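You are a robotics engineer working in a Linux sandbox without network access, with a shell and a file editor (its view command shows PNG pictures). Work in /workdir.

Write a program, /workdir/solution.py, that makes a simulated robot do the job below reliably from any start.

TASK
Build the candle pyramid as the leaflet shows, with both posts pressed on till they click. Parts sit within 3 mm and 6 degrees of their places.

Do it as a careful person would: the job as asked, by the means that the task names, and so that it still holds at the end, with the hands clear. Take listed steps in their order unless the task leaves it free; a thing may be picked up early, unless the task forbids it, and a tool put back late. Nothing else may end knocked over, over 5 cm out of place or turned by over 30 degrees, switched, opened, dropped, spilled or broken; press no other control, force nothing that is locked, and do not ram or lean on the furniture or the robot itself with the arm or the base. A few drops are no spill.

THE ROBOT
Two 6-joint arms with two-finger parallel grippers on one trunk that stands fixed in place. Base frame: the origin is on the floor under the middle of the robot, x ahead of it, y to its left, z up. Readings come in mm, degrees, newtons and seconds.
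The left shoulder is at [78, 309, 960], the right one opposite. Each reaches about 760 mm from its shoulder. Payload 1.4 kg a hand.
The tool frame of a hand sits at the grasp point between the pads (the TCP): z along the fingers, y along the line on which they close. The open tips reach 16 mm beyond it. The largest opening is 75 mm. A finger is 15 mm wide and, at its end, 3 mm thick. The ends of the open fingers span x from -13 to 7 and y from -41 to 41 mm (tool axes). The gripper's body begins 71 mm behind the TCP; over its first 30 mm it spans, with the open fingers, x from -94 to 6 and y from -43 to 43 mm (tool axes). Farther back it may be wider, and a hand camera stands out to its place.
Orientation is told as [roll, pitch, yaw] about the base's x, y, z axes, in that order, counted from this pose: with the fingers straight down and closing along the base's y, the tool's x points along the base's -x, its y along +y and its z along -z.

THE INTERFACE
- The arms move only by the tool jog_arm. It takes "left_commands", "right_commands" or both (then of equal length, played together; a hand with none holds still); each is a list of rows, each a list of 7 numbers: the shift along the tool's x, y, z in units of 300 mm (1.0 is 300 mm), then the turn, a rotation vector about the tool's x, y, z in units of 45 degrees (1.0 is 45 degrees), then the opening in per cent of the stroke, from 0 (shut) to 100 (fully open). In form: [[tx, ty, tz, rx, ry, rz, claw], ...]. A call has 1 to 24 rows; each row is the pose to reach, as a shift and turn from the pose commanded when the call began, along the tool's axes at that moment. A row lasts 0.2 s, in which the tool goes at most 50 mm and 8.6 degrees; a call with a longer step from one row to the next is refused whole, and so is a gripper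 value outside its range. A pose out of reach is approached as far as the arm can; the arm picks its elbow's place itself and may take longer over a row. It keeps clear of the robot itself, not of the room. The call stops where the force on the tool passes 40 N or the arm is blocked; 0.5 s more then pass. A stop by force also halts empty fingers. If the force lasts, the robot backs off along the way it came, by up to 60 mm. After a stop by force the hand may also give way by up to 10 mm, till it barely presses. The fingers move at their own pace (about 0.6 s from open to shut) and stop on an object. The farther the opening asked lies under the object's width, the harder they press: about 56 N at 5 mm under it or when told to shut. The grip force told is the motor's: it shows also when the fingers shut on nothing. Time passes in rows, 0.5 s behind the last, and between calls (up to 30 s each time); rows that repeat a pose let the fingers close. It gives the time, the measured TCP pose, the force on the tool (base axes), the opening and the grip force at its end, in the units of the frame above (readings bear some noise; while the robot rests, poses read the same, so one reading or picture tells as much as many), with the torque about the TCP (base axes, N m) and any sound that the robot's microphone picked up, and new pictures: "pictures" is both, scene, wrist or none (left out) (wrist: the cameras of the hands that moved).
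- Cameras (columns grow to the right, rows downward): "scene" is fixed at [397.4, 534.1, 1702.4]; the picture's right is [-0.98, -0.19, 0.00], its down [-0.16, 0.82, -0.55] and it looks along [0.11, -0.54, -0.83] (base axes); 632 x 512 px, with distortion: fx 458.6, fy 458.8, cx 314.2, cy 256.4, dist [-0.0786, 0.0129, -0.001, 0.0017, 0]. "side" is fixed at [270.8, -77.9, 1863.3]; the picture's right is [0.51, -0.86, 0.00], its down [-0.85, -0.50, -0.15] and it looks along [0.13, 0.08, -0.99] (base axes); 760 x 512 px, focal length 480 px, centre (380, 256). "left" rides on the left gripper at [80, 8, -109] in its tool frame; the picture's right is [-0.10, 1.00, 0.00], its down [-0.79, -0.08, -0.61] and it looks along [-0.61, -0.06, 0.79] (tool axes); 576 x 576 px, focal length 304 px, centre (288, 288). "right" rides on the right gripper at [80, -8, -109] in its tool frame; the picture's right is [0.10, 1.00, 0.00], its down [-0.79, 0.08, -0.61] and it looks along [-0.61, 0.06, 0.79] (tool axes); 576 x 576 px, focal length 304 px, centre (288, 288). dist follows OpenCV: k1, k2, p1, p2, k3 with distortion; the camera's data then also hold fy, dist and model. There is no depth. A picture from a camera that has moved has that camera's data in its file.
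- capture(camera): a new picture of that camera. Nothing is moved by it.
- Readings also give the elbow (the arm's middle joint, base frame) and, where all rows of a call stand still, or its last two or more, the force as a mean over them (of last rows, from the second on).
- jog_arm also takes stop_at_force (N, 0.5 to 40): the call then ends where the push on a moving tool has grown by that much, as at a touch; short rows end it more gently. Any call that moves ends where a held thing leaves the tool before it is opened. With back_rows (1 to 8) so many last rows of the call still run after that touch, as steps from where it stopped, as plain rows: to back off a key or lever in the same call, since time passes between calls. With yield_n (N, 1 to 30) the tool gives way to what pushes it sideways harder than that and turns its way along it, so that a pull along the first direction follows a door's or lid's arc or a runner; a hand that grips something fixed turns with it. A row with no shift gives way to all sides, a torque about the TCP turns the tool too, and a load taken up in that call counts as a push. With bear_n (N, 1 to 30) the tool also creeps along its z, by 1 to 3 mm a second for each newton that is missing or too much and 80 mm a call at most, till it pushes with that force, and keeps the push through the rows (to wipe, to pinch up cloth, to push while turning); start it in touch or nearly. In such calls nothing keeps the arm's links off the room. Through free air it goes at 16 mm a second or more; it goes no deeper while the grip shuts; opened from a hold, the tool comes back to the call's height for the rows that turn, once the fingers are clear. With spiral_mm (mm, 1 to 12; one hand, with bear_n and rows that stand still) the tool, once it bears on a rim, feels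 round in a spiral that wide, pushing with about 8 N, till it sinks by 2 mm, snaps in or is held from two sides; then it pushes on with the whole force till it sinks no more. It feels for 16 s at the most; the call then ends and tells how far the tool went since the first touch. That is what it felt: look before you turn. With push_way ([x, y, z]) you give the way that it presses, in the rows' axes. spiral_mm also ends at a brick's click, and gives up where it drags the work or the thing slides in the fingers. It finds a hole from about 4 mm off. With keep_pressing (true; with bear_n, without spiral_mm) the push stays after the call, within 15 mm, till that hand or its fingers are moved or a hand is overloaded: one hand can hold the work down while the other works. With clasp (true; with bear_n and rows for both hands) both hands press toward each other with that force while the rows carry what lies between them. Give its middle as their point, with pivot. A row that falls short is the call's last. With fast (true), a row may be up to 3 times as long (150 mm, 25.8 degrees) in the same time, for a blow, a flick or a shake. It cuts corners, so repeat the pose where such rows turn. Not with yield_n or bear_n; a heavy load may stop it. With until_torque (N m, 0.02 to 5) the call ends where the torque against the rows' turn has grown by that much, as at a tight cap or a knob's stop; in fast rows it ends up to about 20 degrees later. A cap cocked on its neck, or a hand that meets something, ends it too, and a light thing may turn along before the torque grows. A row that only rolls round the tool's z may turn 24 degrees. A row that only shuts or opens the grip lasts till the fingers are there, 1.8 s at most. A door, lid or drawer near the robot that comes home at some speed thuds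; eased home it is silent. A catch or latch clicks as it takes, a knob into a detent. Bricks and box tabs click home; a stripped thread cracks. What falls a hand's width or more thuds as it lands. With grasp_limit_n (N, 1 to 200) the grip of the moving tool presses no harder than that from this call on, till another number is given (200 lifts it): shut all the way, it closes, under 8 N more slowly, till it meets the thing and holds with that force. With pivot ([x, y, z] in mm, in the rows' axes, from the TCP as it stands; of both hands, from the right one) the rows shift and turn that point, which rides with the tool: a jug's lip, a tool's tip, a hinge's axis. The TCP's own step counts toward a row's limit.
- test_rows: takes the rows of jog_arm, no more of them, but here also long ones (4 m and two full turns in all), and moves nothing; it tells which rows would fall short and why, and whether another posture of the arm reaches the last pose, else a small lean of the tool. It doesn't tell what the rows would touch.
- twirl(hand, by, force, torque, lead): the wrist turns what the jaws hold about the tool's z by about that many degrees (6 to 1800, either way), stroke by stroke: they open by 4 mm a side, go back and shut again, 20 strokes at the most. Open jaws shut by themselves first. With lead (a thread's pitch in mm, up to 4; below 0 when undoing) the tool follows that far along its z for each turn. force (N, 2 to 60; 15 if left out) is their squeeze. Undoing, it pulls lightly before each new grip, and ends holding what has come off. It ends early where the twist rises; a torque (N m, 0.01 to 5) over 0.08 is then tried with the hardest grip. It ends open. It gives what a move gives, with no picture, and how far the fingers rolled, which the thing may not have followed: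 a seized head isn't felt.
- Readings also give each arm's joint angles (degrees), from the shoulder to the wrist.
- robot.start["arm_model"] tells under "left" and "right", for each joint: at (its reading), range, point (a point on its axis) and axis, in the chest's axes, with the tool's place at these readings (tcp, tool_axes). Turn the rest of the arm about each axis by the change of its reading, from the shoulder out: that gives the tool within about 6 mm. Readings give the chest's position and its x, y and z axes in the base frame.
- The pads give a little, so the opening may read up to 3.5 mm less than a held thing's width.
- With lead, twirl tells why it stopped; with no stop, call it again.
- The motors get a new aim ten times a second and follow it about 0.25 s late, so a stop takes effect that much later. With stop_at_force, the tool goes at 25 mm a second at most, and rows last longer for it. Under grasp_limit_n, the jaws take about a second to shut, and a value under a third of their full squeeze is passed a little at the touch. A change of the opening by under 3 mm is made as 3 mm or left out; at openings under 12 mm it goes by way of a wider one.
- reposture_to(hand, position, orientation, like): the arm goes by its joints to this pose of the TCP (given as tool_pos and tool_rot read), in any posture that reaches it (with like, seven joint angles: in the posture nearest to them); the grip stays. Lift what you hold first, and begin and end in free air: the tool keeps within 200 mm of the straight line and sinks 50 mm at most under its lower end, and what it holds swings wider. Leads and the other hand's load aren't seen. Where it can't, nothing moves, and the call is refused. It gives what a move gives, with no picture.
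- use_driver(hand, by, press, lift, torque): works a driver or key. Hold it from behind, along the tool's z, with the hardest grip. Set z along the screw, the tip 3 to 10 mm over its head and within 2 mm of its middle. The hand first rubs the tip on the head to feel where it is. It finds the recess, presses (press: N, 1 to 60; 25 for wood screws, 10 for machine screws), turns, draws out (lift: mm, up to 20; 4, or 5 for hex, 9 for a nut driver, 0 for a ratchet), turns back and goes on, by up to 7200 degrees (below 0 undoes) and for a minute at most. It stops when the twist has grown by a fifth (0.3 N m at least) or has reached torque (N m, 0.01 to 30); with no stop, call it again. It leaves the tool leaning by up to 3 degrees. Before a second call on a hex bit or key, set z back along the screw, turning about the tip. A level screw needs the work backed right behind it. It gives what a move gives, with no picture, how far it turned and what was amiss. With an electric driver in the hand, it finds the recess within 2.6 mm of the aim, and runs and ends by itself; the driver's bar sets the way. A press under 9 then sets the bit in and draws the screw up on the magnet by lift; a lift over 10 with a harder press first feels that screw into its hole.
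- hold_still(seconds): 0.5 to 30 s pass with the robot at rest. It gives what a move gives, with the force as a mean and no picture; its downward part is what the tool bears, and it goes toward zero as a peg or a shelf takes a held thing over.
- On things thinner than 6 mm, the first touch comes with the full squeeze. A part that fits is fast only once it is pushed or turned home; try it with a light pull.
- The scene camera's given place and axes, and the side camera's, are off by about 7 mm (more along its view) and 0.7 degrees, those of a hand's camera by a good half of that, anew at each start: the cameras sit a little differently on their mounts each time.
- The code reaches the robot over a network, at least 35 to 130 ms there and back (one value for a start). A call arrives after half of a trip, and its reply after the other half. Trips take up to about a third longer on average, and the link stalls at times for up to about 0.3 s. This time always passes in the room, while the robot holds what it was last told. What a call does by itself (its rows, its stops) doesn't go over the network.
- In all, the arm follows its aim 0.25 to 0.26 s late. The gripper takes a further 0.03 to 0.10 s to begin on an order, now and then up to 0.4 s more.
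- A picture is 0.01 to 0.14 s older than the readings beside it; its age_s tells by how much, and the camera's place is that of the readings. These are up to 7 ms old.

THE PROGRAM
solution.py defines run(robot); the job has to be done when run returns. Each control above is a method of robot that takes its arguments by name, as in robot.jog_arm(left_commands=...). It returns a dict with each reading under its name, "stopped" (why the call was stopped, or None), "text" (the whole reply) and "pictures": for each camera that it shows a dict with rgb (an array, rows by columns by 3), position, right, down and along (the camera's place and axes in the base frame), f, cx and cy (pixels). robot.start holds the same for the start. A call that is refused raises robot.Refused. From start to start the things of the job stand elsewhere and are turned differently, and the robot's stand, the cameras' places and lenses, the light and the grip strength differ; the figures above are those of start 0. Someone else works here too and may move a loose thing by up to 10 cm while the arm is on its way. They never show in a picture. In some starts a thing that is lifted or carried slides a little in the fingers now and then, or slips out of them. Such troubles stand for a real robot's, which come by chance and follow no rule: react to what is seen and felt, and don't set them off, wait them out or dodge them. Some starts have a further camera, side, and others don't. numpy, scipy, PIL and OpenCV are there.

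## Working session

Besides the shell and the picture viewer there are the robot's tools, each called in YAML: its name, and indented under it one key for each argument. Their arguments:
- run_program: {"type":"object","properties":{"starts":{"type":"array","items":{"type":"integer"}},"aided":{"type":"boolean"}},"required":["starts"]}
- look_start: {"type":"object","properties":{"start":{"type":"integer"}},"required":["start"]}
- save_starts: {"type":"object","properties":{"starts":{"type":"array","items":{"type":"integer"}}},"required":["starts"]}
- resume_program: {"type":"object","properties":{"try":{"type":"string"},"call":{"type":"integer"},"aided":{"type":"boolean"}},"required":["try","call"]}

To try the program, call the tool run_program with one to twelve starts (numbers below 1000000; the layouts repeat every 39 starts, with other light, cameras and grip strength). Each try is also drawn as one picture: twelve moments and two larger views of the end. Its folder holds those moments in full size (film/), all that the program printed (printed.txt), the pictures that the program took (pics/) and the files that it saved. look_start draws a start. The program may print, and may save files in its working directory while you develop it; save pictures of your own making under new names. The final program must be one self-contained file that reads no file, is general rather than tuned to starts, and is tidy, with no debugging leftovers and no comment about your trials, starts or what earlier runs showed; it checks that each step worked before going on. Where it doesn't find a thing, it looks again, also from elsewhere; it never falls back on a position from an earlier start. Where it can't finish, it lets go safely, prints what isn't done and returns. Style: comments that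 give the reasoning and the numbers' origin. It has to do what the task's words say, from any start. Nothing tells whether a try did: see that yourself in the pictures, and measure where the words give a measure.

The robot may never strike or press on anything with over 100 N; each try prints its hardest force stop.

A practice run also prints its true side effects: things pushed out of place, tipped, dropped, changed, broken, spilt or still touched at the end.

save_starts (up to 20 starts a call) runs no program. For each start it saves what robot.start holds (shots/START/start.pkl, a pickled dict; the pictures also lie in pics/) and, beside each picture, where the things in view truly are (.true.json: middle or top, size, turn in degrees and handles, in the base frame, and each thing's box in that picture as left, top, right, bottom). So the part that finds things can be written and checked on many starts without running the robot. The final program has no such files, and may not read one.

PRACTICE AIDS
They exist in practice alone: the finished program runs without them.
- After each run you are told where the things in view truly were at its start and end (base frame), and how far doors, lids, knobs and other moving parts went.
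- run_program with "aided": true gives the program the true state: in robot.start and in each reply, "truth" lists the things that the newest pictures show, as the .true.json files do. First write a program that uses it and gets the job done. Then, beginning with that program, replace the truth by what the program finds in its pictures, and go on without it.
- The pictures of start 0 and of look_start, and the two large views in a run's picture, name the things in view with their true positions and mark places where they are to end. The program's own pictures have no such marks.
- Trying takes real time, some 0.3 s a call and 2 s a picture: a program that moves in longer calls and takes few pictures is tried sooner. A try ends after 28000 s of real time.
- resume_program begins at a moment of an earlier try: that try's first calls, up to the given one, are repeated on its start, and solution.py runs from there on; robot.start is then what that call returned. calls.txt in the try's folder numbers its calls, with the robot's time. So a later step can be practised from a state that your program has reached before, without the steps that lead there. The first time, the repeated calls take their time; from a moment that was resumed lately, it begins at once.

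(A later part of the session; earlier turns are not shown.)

View /workdir/v/m0.png

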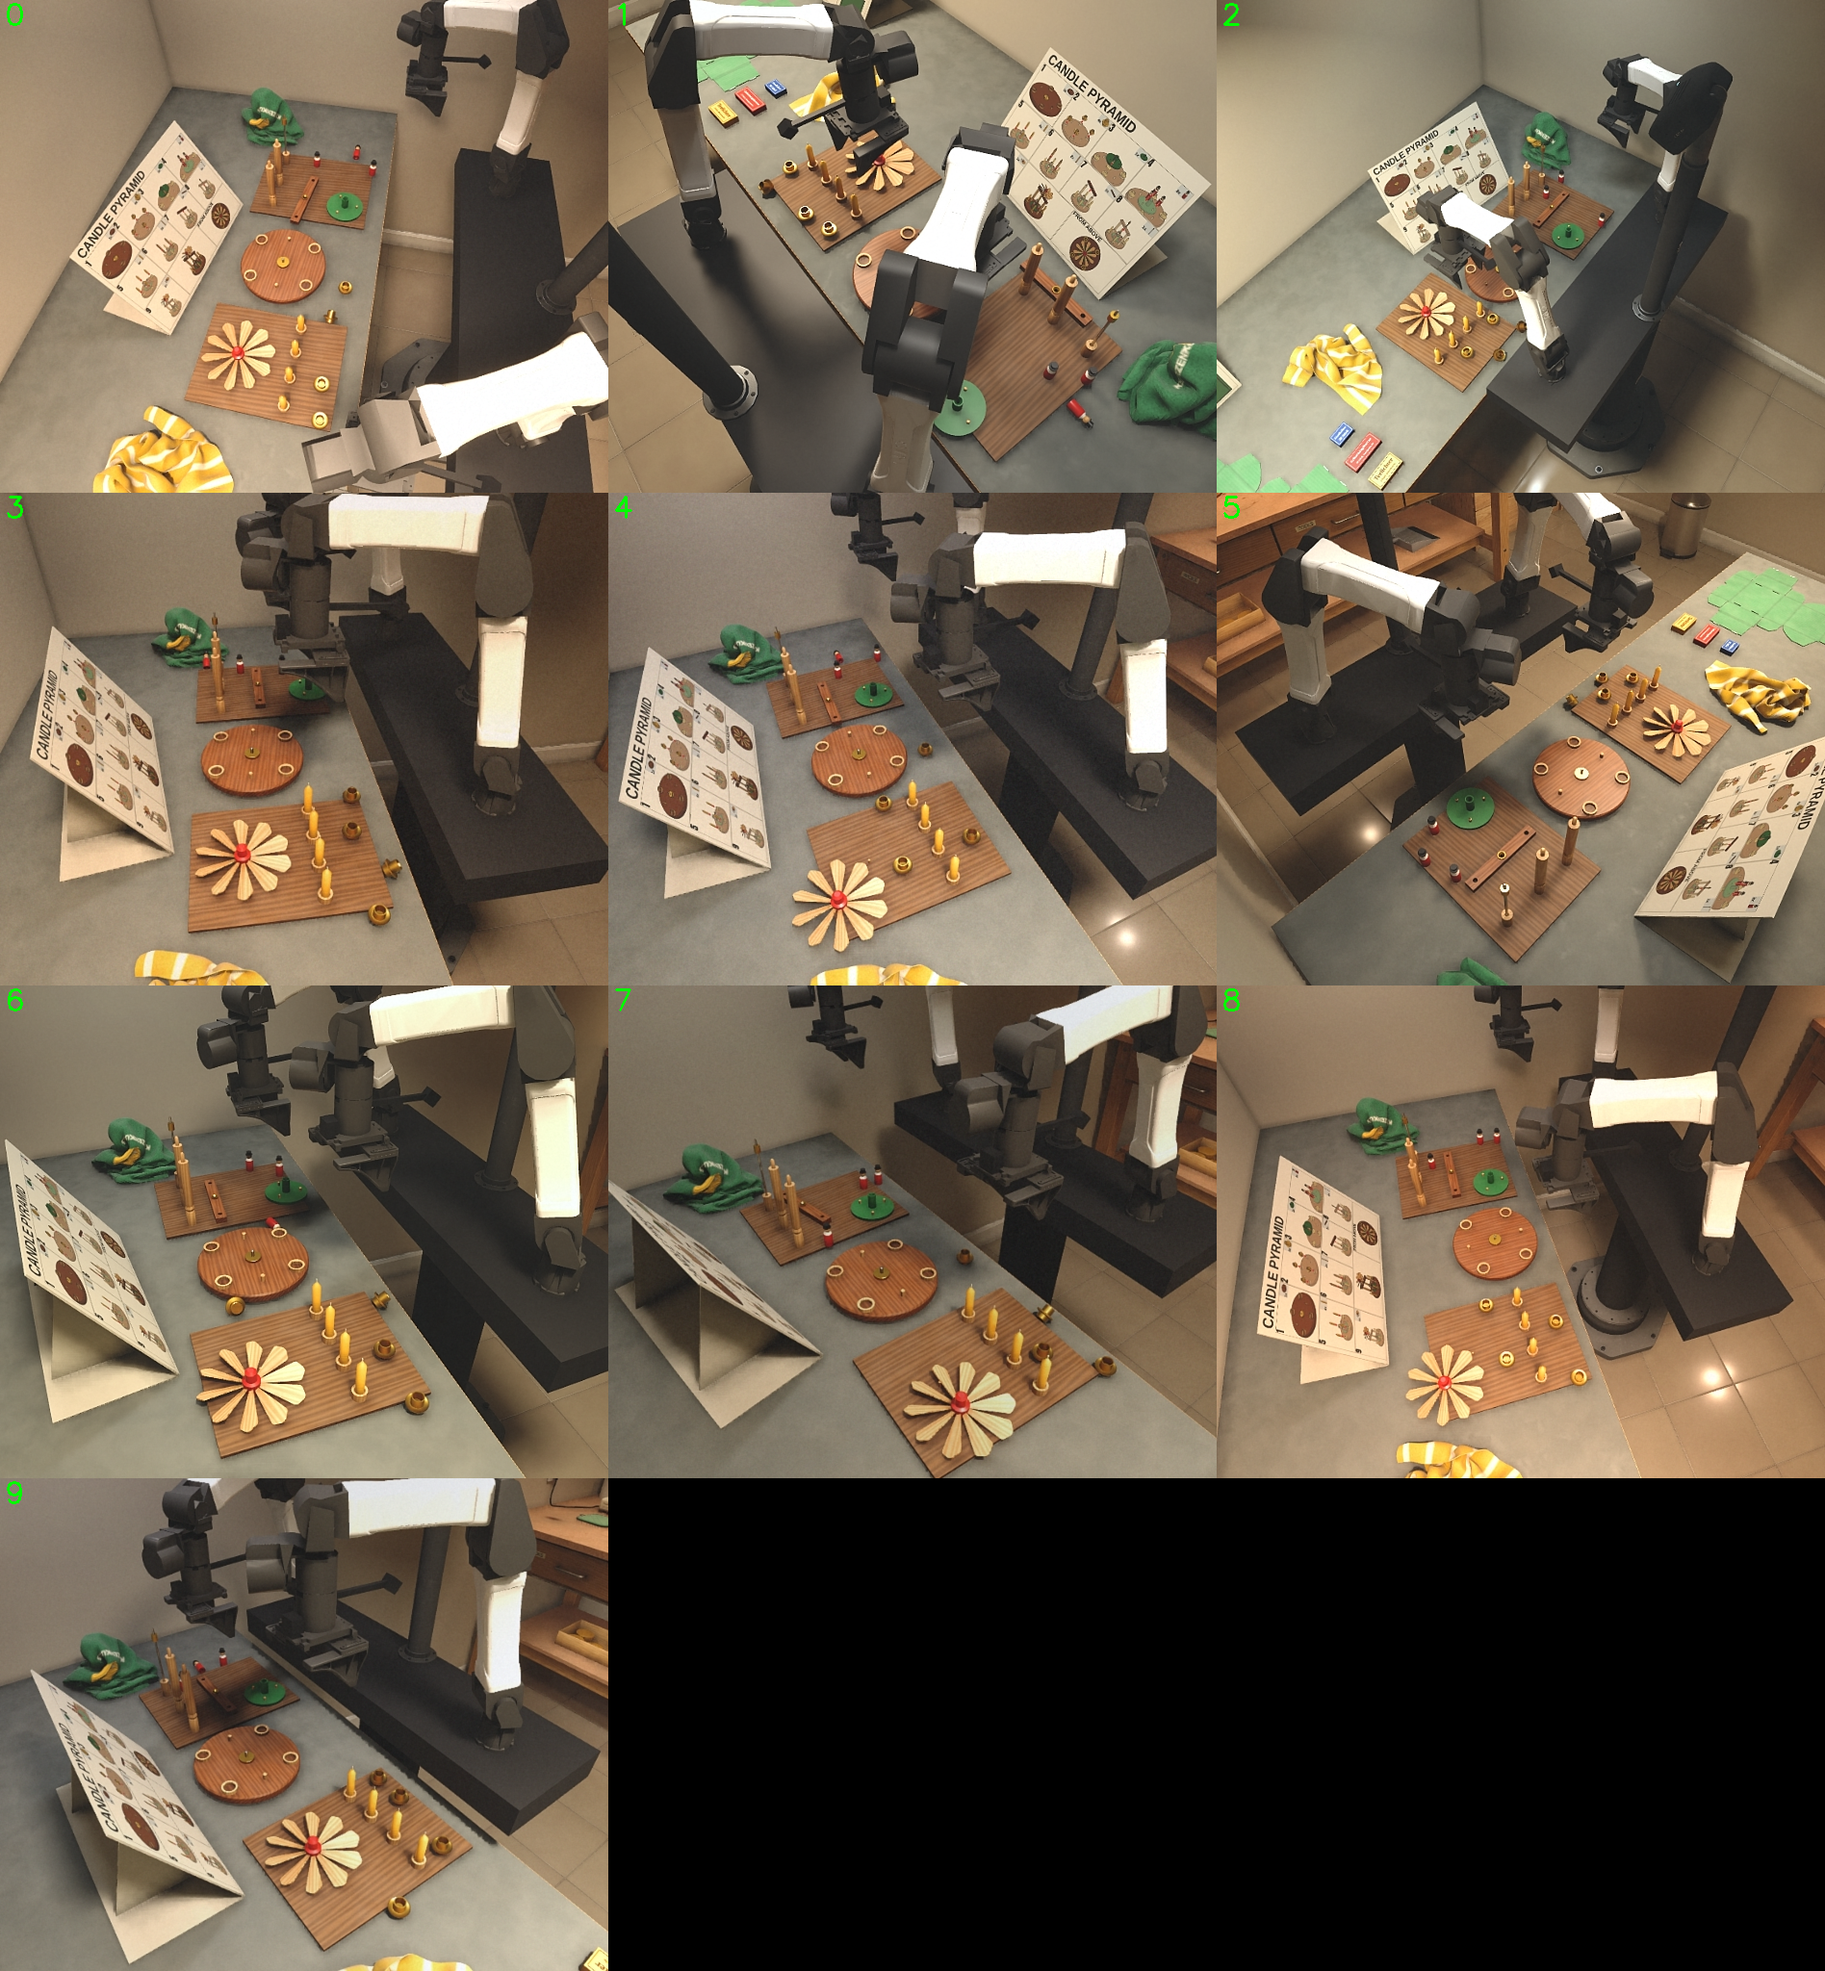

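```bash
cd /workdir; python3 - <<'E'
import json,glob,pickle,numpy as np
for s in range(40):
    T={}
    for f in glob.glob(f'/workdir/shots/{s}/pics/*.true.json'):
        for t in json.load(open(f))['things']:
            T[(t['name'],tuple(t['centre']))]=t
    st=pickle.load(open(f'/workdir/shots/{s}/start.pkl','rb'))
    def g(n,yaw=True):
        return ' '.join(f"({k[1][0]:.0f},{k[1][1]:.0f},{k[1][2]:.0f}"+(f" y{T[k]['yaw']:.0f}" if yaw else '')+(f" T{T[k]['tilt']}" if T[k]['tilt']>1 else '')+')' for k in sorted(T) if k[0]==n)
    c=[k[1] for k in sorted(T) if k[0]=='pyramid candle'][0]
    print(s,'B',g('pyramid base'),'sp',g('spindle',0),'ca',int(c[0]),int(c[1]),'F',g('fan wheel',0),'bar',g('cross bar'),'TT',g('turntable',0),'\n    C',g('brass candle cup',0),'S',g('carol singer',0))
E
```

```text
0 B (576,-29,761 y-90) sp (650,-386,839) ca 495 135 F (620,225,768) bar (565,-249,758 y-98) TT (452,-247,769) 
    C (411,6,753) (415,330,762) (425,255,762) (433,91,756 T54) S (392,-391,775) (448,-474,749 T90) (558,-393,775)
1 B (341,52,761 y179) sp (500,-286,839) ca 345 235 F (470,325,768) bar (544,-162,758 y91) TT (248,-215,769) 
    C (227,427,756 T45) (257,301,762) (275,235,762) (297,437,762) S (409,-357,749 T90) (416,-272,775) (462,-321,775)
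2 B (391,81,761 y-90) sp (500,-286,839) ca 345 235 F (470,325,768) bar (405,-205,758 y-90) TT (302,-147,769) 
    C (225,305,756 T23) (227,198,756 T54) (298,354,762) (305,231,762) S (245,-250,775) (452,-243,775) (456,-336,766)
3 B (437,15,761 y-96) sp (500,-336,839) ca 345 185 F (470,275,768) bar (405,-255,758 y-90) TT (278,-233,769) 
    C (225,328,756 T54) (256,160,762) (268,408,753) (275,245,762) S (335,-328,775) (446,-346,775) (537,-406,759 T66)
4 B (460,-90,761 y-90) sp (550,-436,839) ca 402 78 F (601,226,768) bar (471,-309,758 y-92) TT (352,-297,769) 
    C (312,-57,753) (332,198,762) (457,59,762) (475,203,762) S (280,-469,766) (385,-523,749 T90) (414,-419,775)
5 B (489,61,761 y89) sp (596,-279,839) ca 445 235 F (570,325,768) bar (501,-198,758 y-90) TT (373,-163,769) 
    C (324,227,756 T54) (328,347,753) (375,295,762) (391,395,762) S (359,-250,775) (400,-307,775) (467,-286,775)
6 B (460,-40,761 y-90) sp (550,-386,839) ca 395 135 F (540,248,768) bar (485,-285,758 y-92) TT (319,-269,769) 
    C (275,143,756 T54) (322,357,753) (325,255,762) (523,72,755 T115) S (307,-360,775) (370,-411,775) (382,-145,749 T90)
7 B (516,71,761 y-88) sp (607,-285,839) ca 443 244 F (572,382,768) bar (541,-237,758 y-76) TT (406,-150,769) 
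    C (325,317,756 T54) (330,455,753) (343,111,753) (399,380,762) S (328,-253,766) (376,-243,775) (550,-88,775)
8 B (486,57,761 y-173) sp (650,-286,839) ca 471 416 F (667,379,768) bar (555,-205,758 y-90) TT (452,-147,769) 
    C (396,438,762) (405,307,762) (531,362,762) (546,228,762) S (396,-311,775) (447,-319,775) (605,-253,775)
9 B (407,-8,761 y-89) sp (450,-336,839) ca 295 185 F (426,249,769) bar (355,-255,758 y-90) TT (252,-197,769) 
    C (225,185,762) (225,245,762) (243,368,762) (377,408,753) S (268,-388,766) (331,-410,750 T90) (405,-329,775)
10 B (423,-41,761 y-96) sp (600,-386,839) ca 445 135 F (570,225,768) bar (481,-258,758 y-89) TT (336,-317,769 T10) 
    C (307,196,755 T115) (347,366,756 T54) (395,115,762) (532,344,762) S (435,-244,775) (501,-394,775) (558,-188,775)
11 B (330,58,761 y83) sp (500,-286,839) ca 353 235 F (478,324,768) bar (415,-183,758 y93) TT (302,-147,769) 
    C (249,290,762) (255,351,762) (283,235,762) (311,443,762) S (232,-336,766) (348,-310,775) (459,-106,775)
12 B (454,53,761 y-90) sp (550,-286,839) ca 400 235 F (526,324,768) bar (455,-205,758 y-90) TT (352,-147,769) 
    C (277,424,753) (303,114,753) (339,206,762) (354,435,762) S (343,-245,775) (395,-246,775) (519,-367,749 T90)
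13 B (374,-43,761 y-92) sp (464,-378,839) ca 297 311 F (428,232,768) bar (364,-303,758 y-86) TT (257,-251,769) 
    C (213,50,753) (233,369,755 T115) (251,245,762) (388,111,762) S (231,-346,775) (266,-400,775) (324,-398,775)
14 B (523,21,761 y-3) sp (586,-323,839) ca 445 185 F (570,275,768) bar (493,-226,758 y104) TT (376,-201,769) 
    C (326,183,753) (361,99,753) (365,382,762) (386,231,762) S (395,-296,775) (447,-297,775) (490,-403,750 T90)
15 B (397,71,761 y178) sp (534,-282,839) ca 395 235 F (520,325,768) bar (437,-203,758 y-88) TT (332,-148,769) 
    C (307,355,762) (325,295,762) (340,227,762) (510,478,755 T115) S (310,-279,775) (346,-319,775) (422,-372,749 T90)
16 B (343,-25,761 y179) sp (435,-384,839) ca 295 135 F (420,225,768) bar (386,-270,758 y-101) TT (223,-246,769) 
    C (180,356,753) (194,64,753) (195,136,762) (225,255,762) S (282,-371,775) (331,-184,775) (400,-385,775)
17 B (431,113,761 y7) sp (500,-236,839) ca 345 285 F (470,375,768) bar (427,-164,758 y-93) TT (302,-97,769) 
    C (226,416,757 T31) (269,486,762) (275,285,762) (291,350,762) S (314,-199,775) (325,-263,775) (370,-215,775)
18 B (589,72,761 y-90) sp (650,-286,839) ca 495 235 F (620,325,768) bar (555,-205,758 y-90) TT (396,-163,769) 
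    C (422,140,753) (425,295,762) (436,364,762) (546,458,756 T45) S (395,-294,775) (574,-362,750 T90) (603,-289,775)
19 B (548,-44,761 y-89) sp (650,-386,839) ca 495 135 F (620,225,768) bar (608,-257,758 y-87) TT (452,-247,769) 
    C (375,186,756 T54) (431,294,762) (449,358,753) (567,91,756 T54) S (410,-466,749 T90) (420,-340,775) (541,-235,775)
20 B (476,-69,761 y-90) sp (550,-436,839) ca 395 85 F (520,175,768) bar (455,-355,758 y-90) TT (374,-302,769) 
    C (279,262,753) (293,154,762) (304,78,762) (417,335,753) S (292,-463,775) (481,-509,750 T90) (507,-267,775)
21 B (457,21,761 y-92) sp (529,-323,839) ca 395 185 F (520,275,768) bar (430,-245,758 y-88) TT (338,-195,769) 
    C (298,142,753) (325,365,762) (352,290,762) (357,182,762) S (285,-314,775) (323,-308,775) (377,-389,766)
22 B (510,-40,761 y-90) sp (600,-386,839) ca 445 135 F (570,225,768) bar (505,-305,758 y-90) TT (402,-247,769) 
    C (350,1,753) (375,255,762) (375,315,762) (555,91,756 T47) S (416,-438,766) (467,-379,775) (529,-157,762 T56)
23 B (517,123,761 y-176) sp (600,-236,839) ca 457 465 F (583,377,768) bar (505,-155,758 y-90) TT (402,-97,769) 
    C (326,304,753) (338,149,753) (372,401,762) (396,343,762) S (356,-10,766) (462,-205,775) (550,-288,766)
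24 B (560,5,761 y173) sp (600,-336,839) ca 445 185 F (578,328,768) bar (505,-255,758 y-90) TT (392,-198,769) 
    C (358,95,753) (375,245,762) (375,305,762) (400,428,755 T115) S (357,-366,775) (462,-408,749 T90) (573,-415,749 T90)
25 B (386,114,761 y-93) sp (450,-236,839) ca 292 283 F (417,373,768) bar (355,-155,758 y-90) TT (208,-99,769) 
    C (195,506,756 T46) (205,306,762) (228,233,756 T54) (293,508,753) S (179,-250,766) (251,-235,775) (398,-229,775)
26 B (473,1,761 y-173) sp (600,-336,839) ca 446 363 F (578,283,768) bar (505,-255,758 y-90) TT (402,-197,769) 
    C (381,298,762) (386,238,762) (387,347,762) (390,178,762) S (370,-290,775) (409,-313,775) (509,-389,766)
27 B (379,-9,761 y-89) sp (450,-336,839) ca 295 185 F (420,275,768) bar (385,-232,758 y84) TT (252,-197,769) 
    C (208,54,753) (225,305,762) (232,219,762) (254,380,762) S (189,-389,766) (235,-290,775) (326,-419,749 T90)
28 B (547,59,761 y-96) sp (600,-286,839) ca 445 235 F (570,325,768) bar (505,-205,758 y-90) TT (402,-147,769) 
    C (330,459,753) (365,185,753) (372,85,753) (397,377,762) S (327,-317,766) (400,-320,775) (453,-249,775)
29 B (424,108,761 y-93) sp (500,-236,839) ca 345 285 F (470,375,768) bar (404,-138,758 y-91) TT (302,-97,769) 
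    C (252,199,753) (273,345,762) (275,405,762) (298,472,762) S (287,-239,775) (422,-288,766) (442,-91,775)
30 B (365,-37,761 y-89) sp (440,-369,839) ca 295 135 F (500,270,768) bar (343,-289,758 y-89) TT (205,-255,769) 
    C (195,133,762) (203,195,762) (225,255,762) (253,359,756 T54) S (240,-435,766) (270,-355,775) (384,-210,775)
31 B (521,10,761 y-91) sp (600,-336,839) ca 460 178 F (586,267,768) bar (505,-255,758 y-90) TT (414,-247,769) 
    C (340,373,756 T54) (372,51,753) (390,239,762) (391,299,762) S (329,-289,766) (408,-354,775) (544,-172,775)
32 B (500,-36,761 y175) sp (550,-386,839) ca 395 135 F (523,208,769 T2) bar (467,-315,758 y-104) TT (352,-247,769) 
    C (317,222,762) (321,4,753) (423,368,756 T54) (486,341,762) S (278,-393,766) (353,-392,775) (422,-146,749 T90)
33 B (460,110,761 y-90) sp (550,-236,839) ca 403 465 F (530,432,768) bar (455,-155,758 y-90) TT (308,-105,769) 
    C (303,188,753) (317,394,762) (333,463,762) (477,282,762) S (406,-288,766) (408,-49,775) (470,-25,766)
34 B (428,19,761 y-91) sp (500,-336,839) ca 345 185 F (470,275,768) bar (390,-204,758 y95) TT (302,-197,769) 
    C (252,238,762) (261,110,753) (275,305,762) (275,365,762) S (243,-300,775) (298,-345,775) (312,-387,766)
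35 B (527,60,761 y-100) sp (600,-286,839) ca 445 235 F (570,325,768) bar (505,-205,758 y-90) TT (346,-180,769) 
    C (351,431,762) (364,192,753) (375,295,762) (413,457,753) S (364,-270,775) (493,-336,766) (548,-266,775)
36 B (441,110,761 y-11) sp (512,-237,839) ca 345 285 F (469,396,768) bar (433,-174,758 y122) TT (256,-103,769) 
    C (247,174,753) (249,242,757 T32) (268,489,762) (300,396,762) S (227,-245,766) (274,-212,775) (341,-323,749 T90)
37 B (608,18,761 y-93) sp (650,-336,839) ca 495 185 F (620,275,768) bar (591,-278,758 y83) TT (424,-199,769) 
    C (398,82,753) (398,245,762) (504,407,753) (577,393,762) S (408,-301,775) (483,-388,766) (534,-312,775)
38 B (482,-85,761 y3) sp (600,-437,839) ca 456 86 F (656,233,768) bar (506,-353,758 y-91) TT (373,-305,769) 
    C (321,226,755 T116) (361,69,762) (387,148,762) (422,269,762) S (467,-421,775) (468,-287,775) (491,-237,775)
39 B (576,-29,761 y-90) sp (650,-386,839) ca 495 135 F (620,225,768) bar (565,-249,758 y-98) TT (452,-247,769) 
    C (411,6,753) (415,330,762) (425,255,762) (433,91,756 T54) S (392,-391,775) (448,-474,749 T90) (558,-393,775)
```

```bash
cd /workdir; python3 - <<'E'
import pickle,numpy as np
for s in range(0,40,3):
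    st=pickle.load(open(f'/workdir/shots/{s}/start.pkl','rb'))
    p=st['pictures']
    print(s,'scene',p['scene']['position'],p['scene']['rgb'].shape,round(p['scene']['f']),'side',p['side']['position'],p['side']['rgb'].shape,round(p['side']['f']),'hand f',p['left']['f'],p['right']['f'],p['left']['rgb'].shape,'dist' in p['left'], st['left_tool_pos'],st['right_tool_pos'])
E
```

```text
0 scene [ 397.4  534.1 1702.4] (512, 632, 3) 459 side [ 270.8  -77.9 1863.3] (512, 760, 3) 480 hand f 303.6 303.6 (576, 576, 3) False [277.4, 441.3, 996.6] [246.0, -481.5, 965.4]
3 scene [ 456.7  782.  1421.6] (512, 632, 3) 495 side [  68.7 -280.4 2140.6] (512, 760, 3) 703 hand f 303.6 303.6 (576, 576, 3) False [298.3, 145.9, 1017.9] [298.1, -151.8, 998.6]
6 scene [ 642.5  748.8 1394.5] (512, 632, 3) 550 side [  19.3  711.7 1394.2] (512, 760, 3) 602 hand f 303.6 303.6 (576, 576, 3) False [265.3, 55.5, 968.7] [348.5, -184.8, 968.3]
9 scene [ 724.1  644.9 1418.3] (512, 632, 3) 499 side [ 138.7  763.3 1417.9] (512, 760, 3) 647 hand f 303.6 303.6 (576, 576, 3) False [302.0, 138.8, 1019.1] [343.1, -194.2, 967.6]
12 scene [ 667.3  679.4 1535.1] (512, 632, 3) 536 side [  30.6  898.2 1766.7] (512, 760, 3) 657 hand f 303.6 303.6 (576, 576, 3) False [302.7, 135.9, 968.0] [310.0, -116.3, 968.1]
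15 scene [ 660.9 -435.8 1694. ] (512, 632, 3) 452 side [  16.5  330.  2125.8] (512, 760, 3) 703 hand f 303.6 303.6 (576, 576, 3) False [301.0, 147.4, 1026.7] [279.2, -435.0, 985.0]
18 scene [ 796.7  733.4 1453.6] (512, 632, 3) 493 side [ 138.1  -21.  1821.8] (512, 760, 3) 551 hand f 303.6 303.6 (576, 576, 3) False [246.8, 480.5, 965.2] [278.1, -443.2, 965.0]
21 scene [ 826.2  292.1 1635.6] (512, 632, 3) 556 side [ 237.6 -149.6 1798.7] (512, 760, 3) 450 hand f 303.6 303.6 (576, 576, 3) False [344.6, 194.9, 967.1] [313.7, -113.6, 989.7]
24 scene [ 600.2  625.  1618.2] (512, 632, 3) 455 side [ 119.    56.8 2176.8] (512, 760, 3) 703 hand f 303.6 303.6 (576, 576, 3) False [307.7, 128.0, 968.0] [260.3, -465.0, 1003.8]
27 scene [ 650.4  655.9 1461.9] (512, 632, 3) 522 side [ 123.1  862.  1078.4] (512, 760, 3) 703 hand f 303.6 303.6 (576, 576, 3) False [255.8, 94.4, 1008.2] [340.6, -199.2, 967.3]
30 scene [1.7500e+01 1.0000e-01 1.4761e+03] (512, 632, 3) 273 side [ 309.3 -278.4 1816.4] (512, 760, 3) 541 hand f 303.6 303.6 (576, 576, 3) False [314.7, 105.3, 967.9] [340.9, -197.5, 967.7]
33 scene [ 620.5  642.8 1619.5] (512, 632, 3) 451 side [ 108.8  367.8 2133.2] (512, 760, 3) 677 hand f 303.6 303.6 (576, 576, 3) False [308.5, 249.2, 1002.7] [292.5, -419.4, 966.4]
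36 scene [ 822.2 -250.6 1633.5] (512, 632, 3) 523 side [ -73.9 -190.4 2082.3] (512, 760, 3) 703 hand f 303.6 303.6 (576, 576, 3) False [308.6, 247.4, 966.7] [271.9, -27.2, 967.7]
39 scene [ 272.   535.4 1672.4] (512, 632, 3) 515 side [ 257.9  -98.6 1855.7] (512, 760, 3) 478 hand f 303.6 303.6 (576, 576, 3) False [278.3, 443.6, 964.2] [246.7, -484.4, 966.2]
```

```bash
cd /workdir; ls; python3 -c "import matplotlib; print(matplotlib.__version__)"; pip list 2>/dev/null | head -50; which gcc g++ cc clang
```

```text
pics
shots
start0
vTraceback (most recent call last):
  File "<string>", line 1, in <module>
    import matplotlib; print(matplotlib.__version__)
    ^^^^^^^^^^^^^^^^^
ModuleNotFoundError: No module named 'matplotlib'
which: no gcc in (/usr/local/sbin:/usr/local/bin:/usr/sbin:/usr/bin:/sbin:/bin)
which: no g++ in (/usr/local/sbin:/usr/local/bin:/usr/sbin:/usr/bin:/sbin:/bin)
which: no cc in (/usr/local/sbin:/usr/local/bin:/usr/sbin:/usr/bin:/sbin:/bin)
which: no clang in (/usr/local/sbin:/usr/local/bin:/usr/sbin:/usr/bin:/sbin:/bin)
```

look_start:
  start: 5

```text
clock: 0.0
left_tool_pos: [334.9, 207.9, 967.4]
left_tool_rot: [-0.8, -0.2, -0.3]
left_force: [0.0, 0.4, 0.1]
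left_ft_torque: [-0.02, 0.03, -0.04]
left_width: 74.9
left_grasp_force: 0.2
left_joint angles: [15.8, 12.7, 0.0, 93.2, 73.6, 89.3, 15.5]
left_elbow: [135.0, 279.1, 1217.0]
right_tool_pos: [306.2, -128.5, 967.3]
right_tool_rot: [0.5, 0.2, 0.7]
right_force: [-0.7, -0.9, -0.3]
right_ft_torque: [0.0, -0.01, -0.01]
right_width: 74.9
right_grasp_force: 0.0
right_joint angles: [30.4, 14.2, 0.0, 91.5, 74.2, 89.5, 29.7]
right_elbow: [133.0, -257.1, 1216.2]
chest position: [0.1, 0.1, 960.0]
chest axes: [[1.0, 0.0004, 0.0], [-0.0004, 1.0, 0.0], [0.0, 0.0, 1.0]]
pictures: runs/003_start5/pics/000_scene.png, runs/003_start5/pics/000_right.png, runs/003_start5/pics/000_left.png, runs/003_start5/pics/000_side.png
```

View /workdir/runs/003_start5/pics/000_right.png

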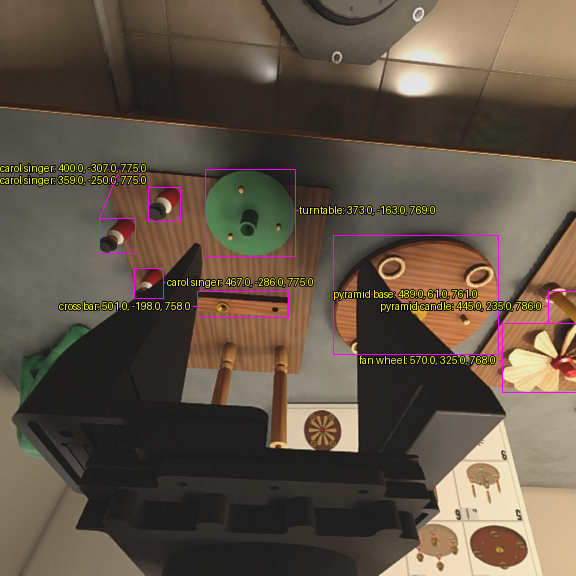

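View /workdir/runs/003_start5/pics/000_scene.png

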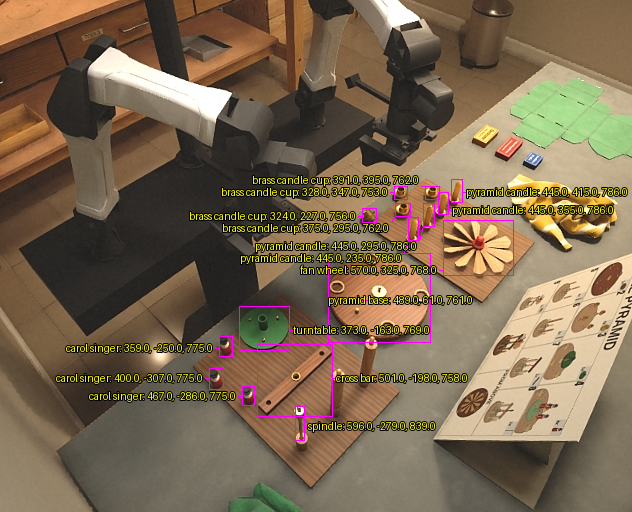

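```bash
cd /workdir; mkdir -p dev; cat > dev/util.py <<'E'
import numpy as np, cv2, pickle, json, glob
from scipy.spatial.transform import Rotation as Rot
def load(s): return pickle.load(open(f'/workdir/shots/{s}/start.pkl','rb'))
def truth(s):
    T={}
    for f in glob.glob(f'/workdir/shots/{s}/pics/*.true.json'):
        for t in json.load(open(f))['things']: T[(t['name'],tuple(t['centre']))]=t
    return [T[k] for k in sorted(T)]
def ray(p,uv):
    K=np.array([[p['f'],0,p['cx']],[0,p.get('fy',p['f']),p['cy']],[0,0,1.]])
    n=cv2.undistortPoints(np.array(uv,float).reshape(-1,1,2),K,np.array(p.get('dist',np.zeros(5)),float)).reshape(2)
    d=n[0]*np.array(p['right'])+n[1]*np.array(p['down'])+np.array(p['along'])
    return np.array(p['position'],float),d/np.linalg.norm(d)
def tri(rays):
    A=np.zeros((3,3));b=np.zeros(3)
    for o,d in rays:
        M=np.eye(3)-np.outer(d,d);A+=M;b+=M@o
    return np.linalg.solve(A,b)
def sheet(ims,cols,path,size=None):
    if size: ims=[cv2.resize(i,size,interpolation=cv2.INTER_AREA if size[0]<i.shape[1] else cv2.INTER_CUBIC) for i in ims]
    ims=list(ims)
    while len(ims)%cols: ims.append(np.zeros_like(ims[0]))
    cv2.imwrite(path,np.vstack([np.hstack(ims[i:i+cols]) for i in range(0,len(ims),cols)]))
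E
cd dev; python3 - <<'E'
from util import *
p=load(0)['pictures']
for n,a,b in [('leaf bl',(177,348),(393,87)),('leaf br',(253,212),(529,188)),('leaf tr',(181,125),(616,89)),('post1 top',(279.6,167),(537,203)),('post2',(287.6,144.5),(574,223)),('base hub',(294,272),(433,205))]:
    print(n,tri([ray(p['scene'],a),ray(p['side'],b)]).round())
E
```

```text
leaf bl [796. 202. 730.]
leaf br [ 732. -214.  734.]
leaf tr [ 881. -236.  996.]
post1 top [ 642. -222.  911.]
post2 [ 644. -307.  907.]
base hub [574. -35. 753.]
```

```bash
cd /workdir; cat > dev/lib0.py <<'E'
import numpy as np, pickle
from scipy.spatial.transform import Rotation as Rot
R0=np.diag([-1.,1,-1])
def rpy(r,p,y): return Rot.from_euler('xyz',[r,p,y],degrees=True).as_matrix()@R0
def to_rpy(R): return Rot.from_matrix(R@R0).as_euler('xyz',degrees=True)
def rv(R): return Rot.from_matrix(R).as_rotvec()
def ex(v): return Rot.from_rotvec(v).as_matrix()
np.set_printoptions(precision=1,suppress=True,linewidth=200)
LOG=[]
def log(tag,r):
    d={k:v for k,v in r.items() if k!='pictures'}
    d['pictures']={c:{a:b for a,b in p.items()} for c,p in r.get('pictures',{}).items()}
    d['tag']=tag; LOG.append(d)
def dump(): pickle.dump(LOG,open('log.pkl','wb'))
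class Arm:
    def __init__(s,robot,h):
        s.robot,s.h=robot,h; s.r=robot.start
        s.p=np.array(s.r[h+'_tool_pos']); s.R=rpy(*s.r[h+'_tool_rot']); s.claw=100
    def meas(s): return np.array(s.r[s.h+'_tool_pos']), rpy(*s.r[s.h+'_tool_rot'])
    def go(s,p=None,R=None,claw=None,step=40,astep=7,hold=0,tag='',**kw):
        p=s.p if p is None else np.array(p,float); R=s.R if R is None else R
        if claw is not None: s.claw=claw
        n=int(max(1,np.ceil(np.linalg.norm(p-s.p)/step),np.ceil(np.degrees(np.linalg.norm(rv(s.R.T@R)))/astep)))
        p0,Ra=s.p,s.R; w=rv(Ra.T@R)
        poses=[(p0+(p-p0)*k/n,Ra@ex(w*k/n)) for k in range(1,n+1)]+[(p,R)]*hold
        while poses:
            ch,poses=poses[:24],poses[24:]
            rows=[[*map(float,s.R.T@(a-s.p)/300),*map(float,np.degrees(rv(s.R.T@b))/45),float(s.claw)] for a,b in ch]
            k=dict(kw)
            if poses: k.pop('pictures',None)
            s.r=s.robot.jog_arm(**{s.h+'_commands':rows},**k)
            s.p,s.R=ch[-1]
            if s.r['stopped']: print('STOP',s.r['text']); break
        mp,mR=s.meas()
        print(f"{tag} t={s.r['clock']} {s.h} cmd",s.p,to_rpy(s.R),'dp',mp-s.p,'dR',np.degrees(rv(mR@s.R.T)),'F',s.r[s.h+'_force'],'w',s.r[s.h+'_width'],'q',s.r[s.h+'_joint angles'])
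        s.r['cmd']=(s.p,s.R); s.r['hand']=s.h
        log(tag,s.r)
        return s.r
E
cat dev/lib0.py > solution.py; cat >> solution.py <<'E'
def run(robot):
    L,R=Arm(robot,'left'),Arm(robot,'right')
    log('start',robot.start)
    print([a for a in dir(robot) if not a.startswith('_')])
    r=L.go([250,400,1000],rpy(0,0,0),pictures='both'); print(r['text']); print(r.keys())
    W=dict(pictures='wrist')
    R.go([380,-100,950],rpy(0,-20,0),tag='a',**W)
    for y,z in [(-100,960),(0,960),(100,960)]:
        R.go([560,y,z],rpy(0,-50,0),tag='leaf',**W)
    for y,z in [(100,900),(0,900),(-80,900)]:
        R.go([540,y,z],rpy(0,-35,0),tag='leaf',**W)
    R.go([400,60,950],rpy(0,0,0),tag='base',**W)
    R.go([530,60,850],rpy(0,0,0),tag='base',**W)
    R.go([530,60,800],rpy(0,0,0),tag='base',**W)
    R.go([530,60,800],rpy(0,0,0),claw=0,hold=3,tag='base closed',**W)
    R.go([450,60,800],rpy(0,-30,0),claw=100,tag='base',**W)
    R.go([400,-60,880],rpy(0,0,0),tag='via')
    R.go([400,-163,815],rpy(0,0,0),tag='tt',**W)
    R.go([373,-163,815],rpy(0,-30,0),tag='tt',**W)
    R.go([370,-250,830],rpy(0,-30,0),tag='singer',**W)
    R.go([370,-250,830],rpy(0,0,0),tag='singer',**W)
    R.go([500,-200,830],rpy(0,0,0),tag='bar',**W)
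    R.go([500,-180,880],rpy(0,-45,0),tag='post',**W)
    R.go([500,-270,900],rpy(0,-45,0),tag='spindle',**W)
    R.go([560,-270,970],rpy(0,-20,0),tag='spindle',**W)
    R.go([600,-170,960],rpy(0,0,0),tag='post',**W)
    R.go([300,-300,1000],rpy(0,0,0),tag='home')
    L.go([330,230,900],rpy(0,0,0),tag='cup',**W)
    L.go([330,230,805],rpy(0,0,0),tag='cup',**W)
    L.go([340,347,800],rpy(0,0,0),tag='cup',**W)
    L.go([330,347,800],rpy(0,-30,0),tag='cup',**W)
    L.go([400,325,850],rpy(0,-35,0),tag='candle',**W)
    L.go([450,325,900],rpy(0,0,0),tag='via')
    L.go([590,325,850],rpy(0,0,0),tag='fan',**W)
    L.go([570,325,870],rpy(0,-20,0),tag='fan',**W)
    L.go([300,325,1000],rpy(0,0,0),tag='home',pictures='both')
    dump()
E
```

```text
(no output)
```

run_program:
  starts: [5]
  aided: true

```text
start 5: the program ran to its end; ended at 47 s after 33 calls; force stops 0; side effects: none; picture: runs/004_start5/film.png
truly, at the start (base frame, mm): pyramid base middle [489.0, 61.0, 761.0], turned 89.0 degrees; brass candle cup middle [391.0, 395.0, 762.0], turned 155.0 degrees; pyramid candle middle [445.0, 415.0, 786.0], turned -90.0 degrees; brass candle cup middle [328.0, 347.0, 753.0], turned -3.0 degrees; pyramid candle middle [445.0, 355.0, 786.0], turned -90.0 degrees; brass candle cup middle [375.0, 295.0, 762.0], turned -90.0 degrees; pyramid candle middle [445.0, 295.0, 786.0], turned -90.0 degrees; brass candle cup middle [324.0, 227.0, 756.0], turned -130.0 degrees; pyramid candle middle [445.0, 235.0, 786.0], turned -90.0 degrees; turntable middle [373.0, -163.0, 769.0], turned 167.0 degrees; carol singer middle [467.0, -286.0, 775.0], turned 178.0 degrees; carol singer middle [359.0, -250.0, 775.0], turned -150.0 degrees; carol singer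 middle [400.0, -307.0, 775.0], turned 79.0 degrees; cross bar middle [501.0, -198.0, 758.0], turned -90.0 degrees; spindle middle [596.0, -279.0, 839.0], turned -90.0 degrees; fan wheel middle [570.0, 325.0, 768.0], turned -90.0 degrees
truly, at the end (base frame, mm): pyramid base middle [489.0, 61.0, 761.0], turned 89.0 degrees; brass candle cup middle [391.0, 395.0, 762.0], turned 155.0 degrees; pyramid candle middle [445.0, 415.0, 786.0], turned -90.0 degrees; brass candle cup middle [328.0, 347.0, 753.0], turned -3.0 degrees; pyramid candle middle [445.0, 355.0, 786.0], turned -90.0 degrees; brass candle cup middle [375.0, 295.0, 762.0], turned -90.0 degrees; pyramid candle middle [445.0, 295.0, 786.0], turned -90.0 degrees; brass candle cup middle [324.0, 227.0, 756.0], turned -130.0 degrees; pyramid candle middle [445.0, 235.0, 786.0], turned -90.0 degrees; turntable middle [373.0, -163.0, 769.0], turned 167.0 degrees; carol singer middle [467.0, -286.0, 775.0], turned 178.0 degrees; carol singer middle [359.0, -250.0, 775.0], turned -150.0 degrees; carol singer middle [400.0, -307.0, 775.0], turned 79.0 degrees; cross bar middle [501.0, -198.0, 758.0], turned -90.0 degrees; spindle middle [596.0, -279.0, 839.0], turned -90.0 degrees; fan wheel middle [570.0, 325.0, 768.0], turned -90.0 degrees
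0.] dp [-139.4   18.8  155.6] dR [  1.1 -42.6  -0.9] F [-1.9, -2.0, -3.1] w 74.6 q [27.7, -15.2, 0.0, 123.5, 32.3, 107.7, 22.3]
post t=27.6 right cmd [ 500. -180.  880.] [  0. -45.   0.] dp [-173.4   18.6  139.9] dR [  0.2 -39.4   0.7] F [3.5, 1.8, 2.4] w 74.6 q [52.3, -37.4, 0.0, 159.2, -22.8, 141.2, 7.0]
spindle t=28.8 right cmd [ 500. -270.  900.] [  0. -45.   0.] dp [-183.1   10.9  157.6] dR [  1.8 -45.   -4.1] F [0.0, -0.3, 3.2] w 74.6 q [27.5, -66.1, 0.0, 161.9, -5.7, 120.5, 3.2]
spindle t=30.3 right cmd [ 560. -270.  970.] [  0. -20.   0.] dp [-237.5   16.7  168.8] dR [  0.1 -45.3  -0.3] F [-0.2, 1.2, -2.5] w 74.6 q [19.7, -40.3, 0.0, 115.7, 40.6, 107.9, 8.8]
post t=31.5 right cmd [ 600. -170.  960.] [0. 0. 0.] dp [-241.4   18.9  191.4] dR [  1.8 -43.9   1. ] F [0.5, -1.8, -3.1] w 74.6 q [33.7, -4.6, 0.0, 75.9, 69.1, 110.9, 25.0]
home t=33.7 right cmd [ 300. -300. 1000.] [0. 0. 0.] dp [-146.    51.1   23.9] dR [  1.7 -40.8   1.2] F [2.5, -0.6, 3.3] w 74.6 q [67.6, -53.4, 0.0, 126.0, 87.1, 126.2, 59.7]
cup t=35.5 left cmd [330. 230. 900.] [0. 0. 0.] dp [-12.7   6.1   0.9] dR [-0.3  1.8 -1.8] F [-5.3, 1.2, -2.0] w 74.9 q [11.9, 12.2, 0.0, 109.6, 59.9, 89.4, 10.2]
cup t=36.7 left cmd [330. 230. 805.] [0. 0. 0.] dp [-4.1  1.1  8.9] dR [-0.4  1.2 -0.3] F [1.0, 0.2, 1.6] w 74.9 q [12.2, 22.3, 0.0, 118.2, 40.6, 89.4, 11.9]
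cup t=37.9 left cmd [340. 347. 800.] [0. 0. 0.] dp [-5.8 -5.2  2. ] dR [-0.3  0.3  2.1] F [-5.3, -0.2, -0.2] w 74.9 q [-7.9, 23.8, 0.0, 119.1, 37.4, 89.8, -5.7]
cup t=39.5 left cmd [330. 347. 800.] [  0. -30.   0.] dp [-12.4  -2.2  -6. ] dR [-0.2  4.2  0.7] F [3.6, -0.4, -1.9] w 74.9 q [-11.3, 3.5, 0.0, 150.4, 0.7, 85.3, -9.5]
candle t=40.9 left cmd [400. 325. 850.] [  0. -35.   0.] dp [2.9 1.  0.2] dR [ 0.1 -1.6 -1. ] F [-4.5, 0.3, -0.5] w 74.9 q [-5.5, 3.6, 0.0, 137.8, 2.2, 86.2, -5.4]
via t=42.5 left cmd [450. 325. 900.] [-0.  0. -0.] dp [16.2  1.8  0.6] dR [-0.5 -5.3 -0.2] F [-5.5, -0.5, -0.3] w 74.9 q [-3.7, 36.7, 0.0, 73.3, 64.7, 89.1, -3.9]
fan t=43.7 left cmd [590. 325. 850.] [0. 0. 0.] dp [-38.9   5.5  22. ] dR [-0.2 -6.2 -0.4] F [-10.5, -0.5, -3.4] w 74.9 q [-3.4, 67.3, 0.0, 24.1, 82.5, 89.4, -3.8]
fan t=44.9 left cmd [570. 325. 870.] [  0. -20.   0.] dp [-76.8   1.8  14.9] dR [ 0.2  5.  -0.2] F [6.8, 0.5, 0.8] w 74.9 q [-3.4, 34.0, 0.0, 81.4, 49.7, 89.3, -3.6]
home t=47.1 left cmd [ 300.  325. 1000.] [-0.  0. -0.] dp [-49.9  -1.9  21.2] dR [-0.3 -2.9  0.4] F [2.0, -1.6, 3.3] w 74.9 q [-6.1, -9.8, 0.0, 103.7, 83.3, 89.4, -5.7]
```

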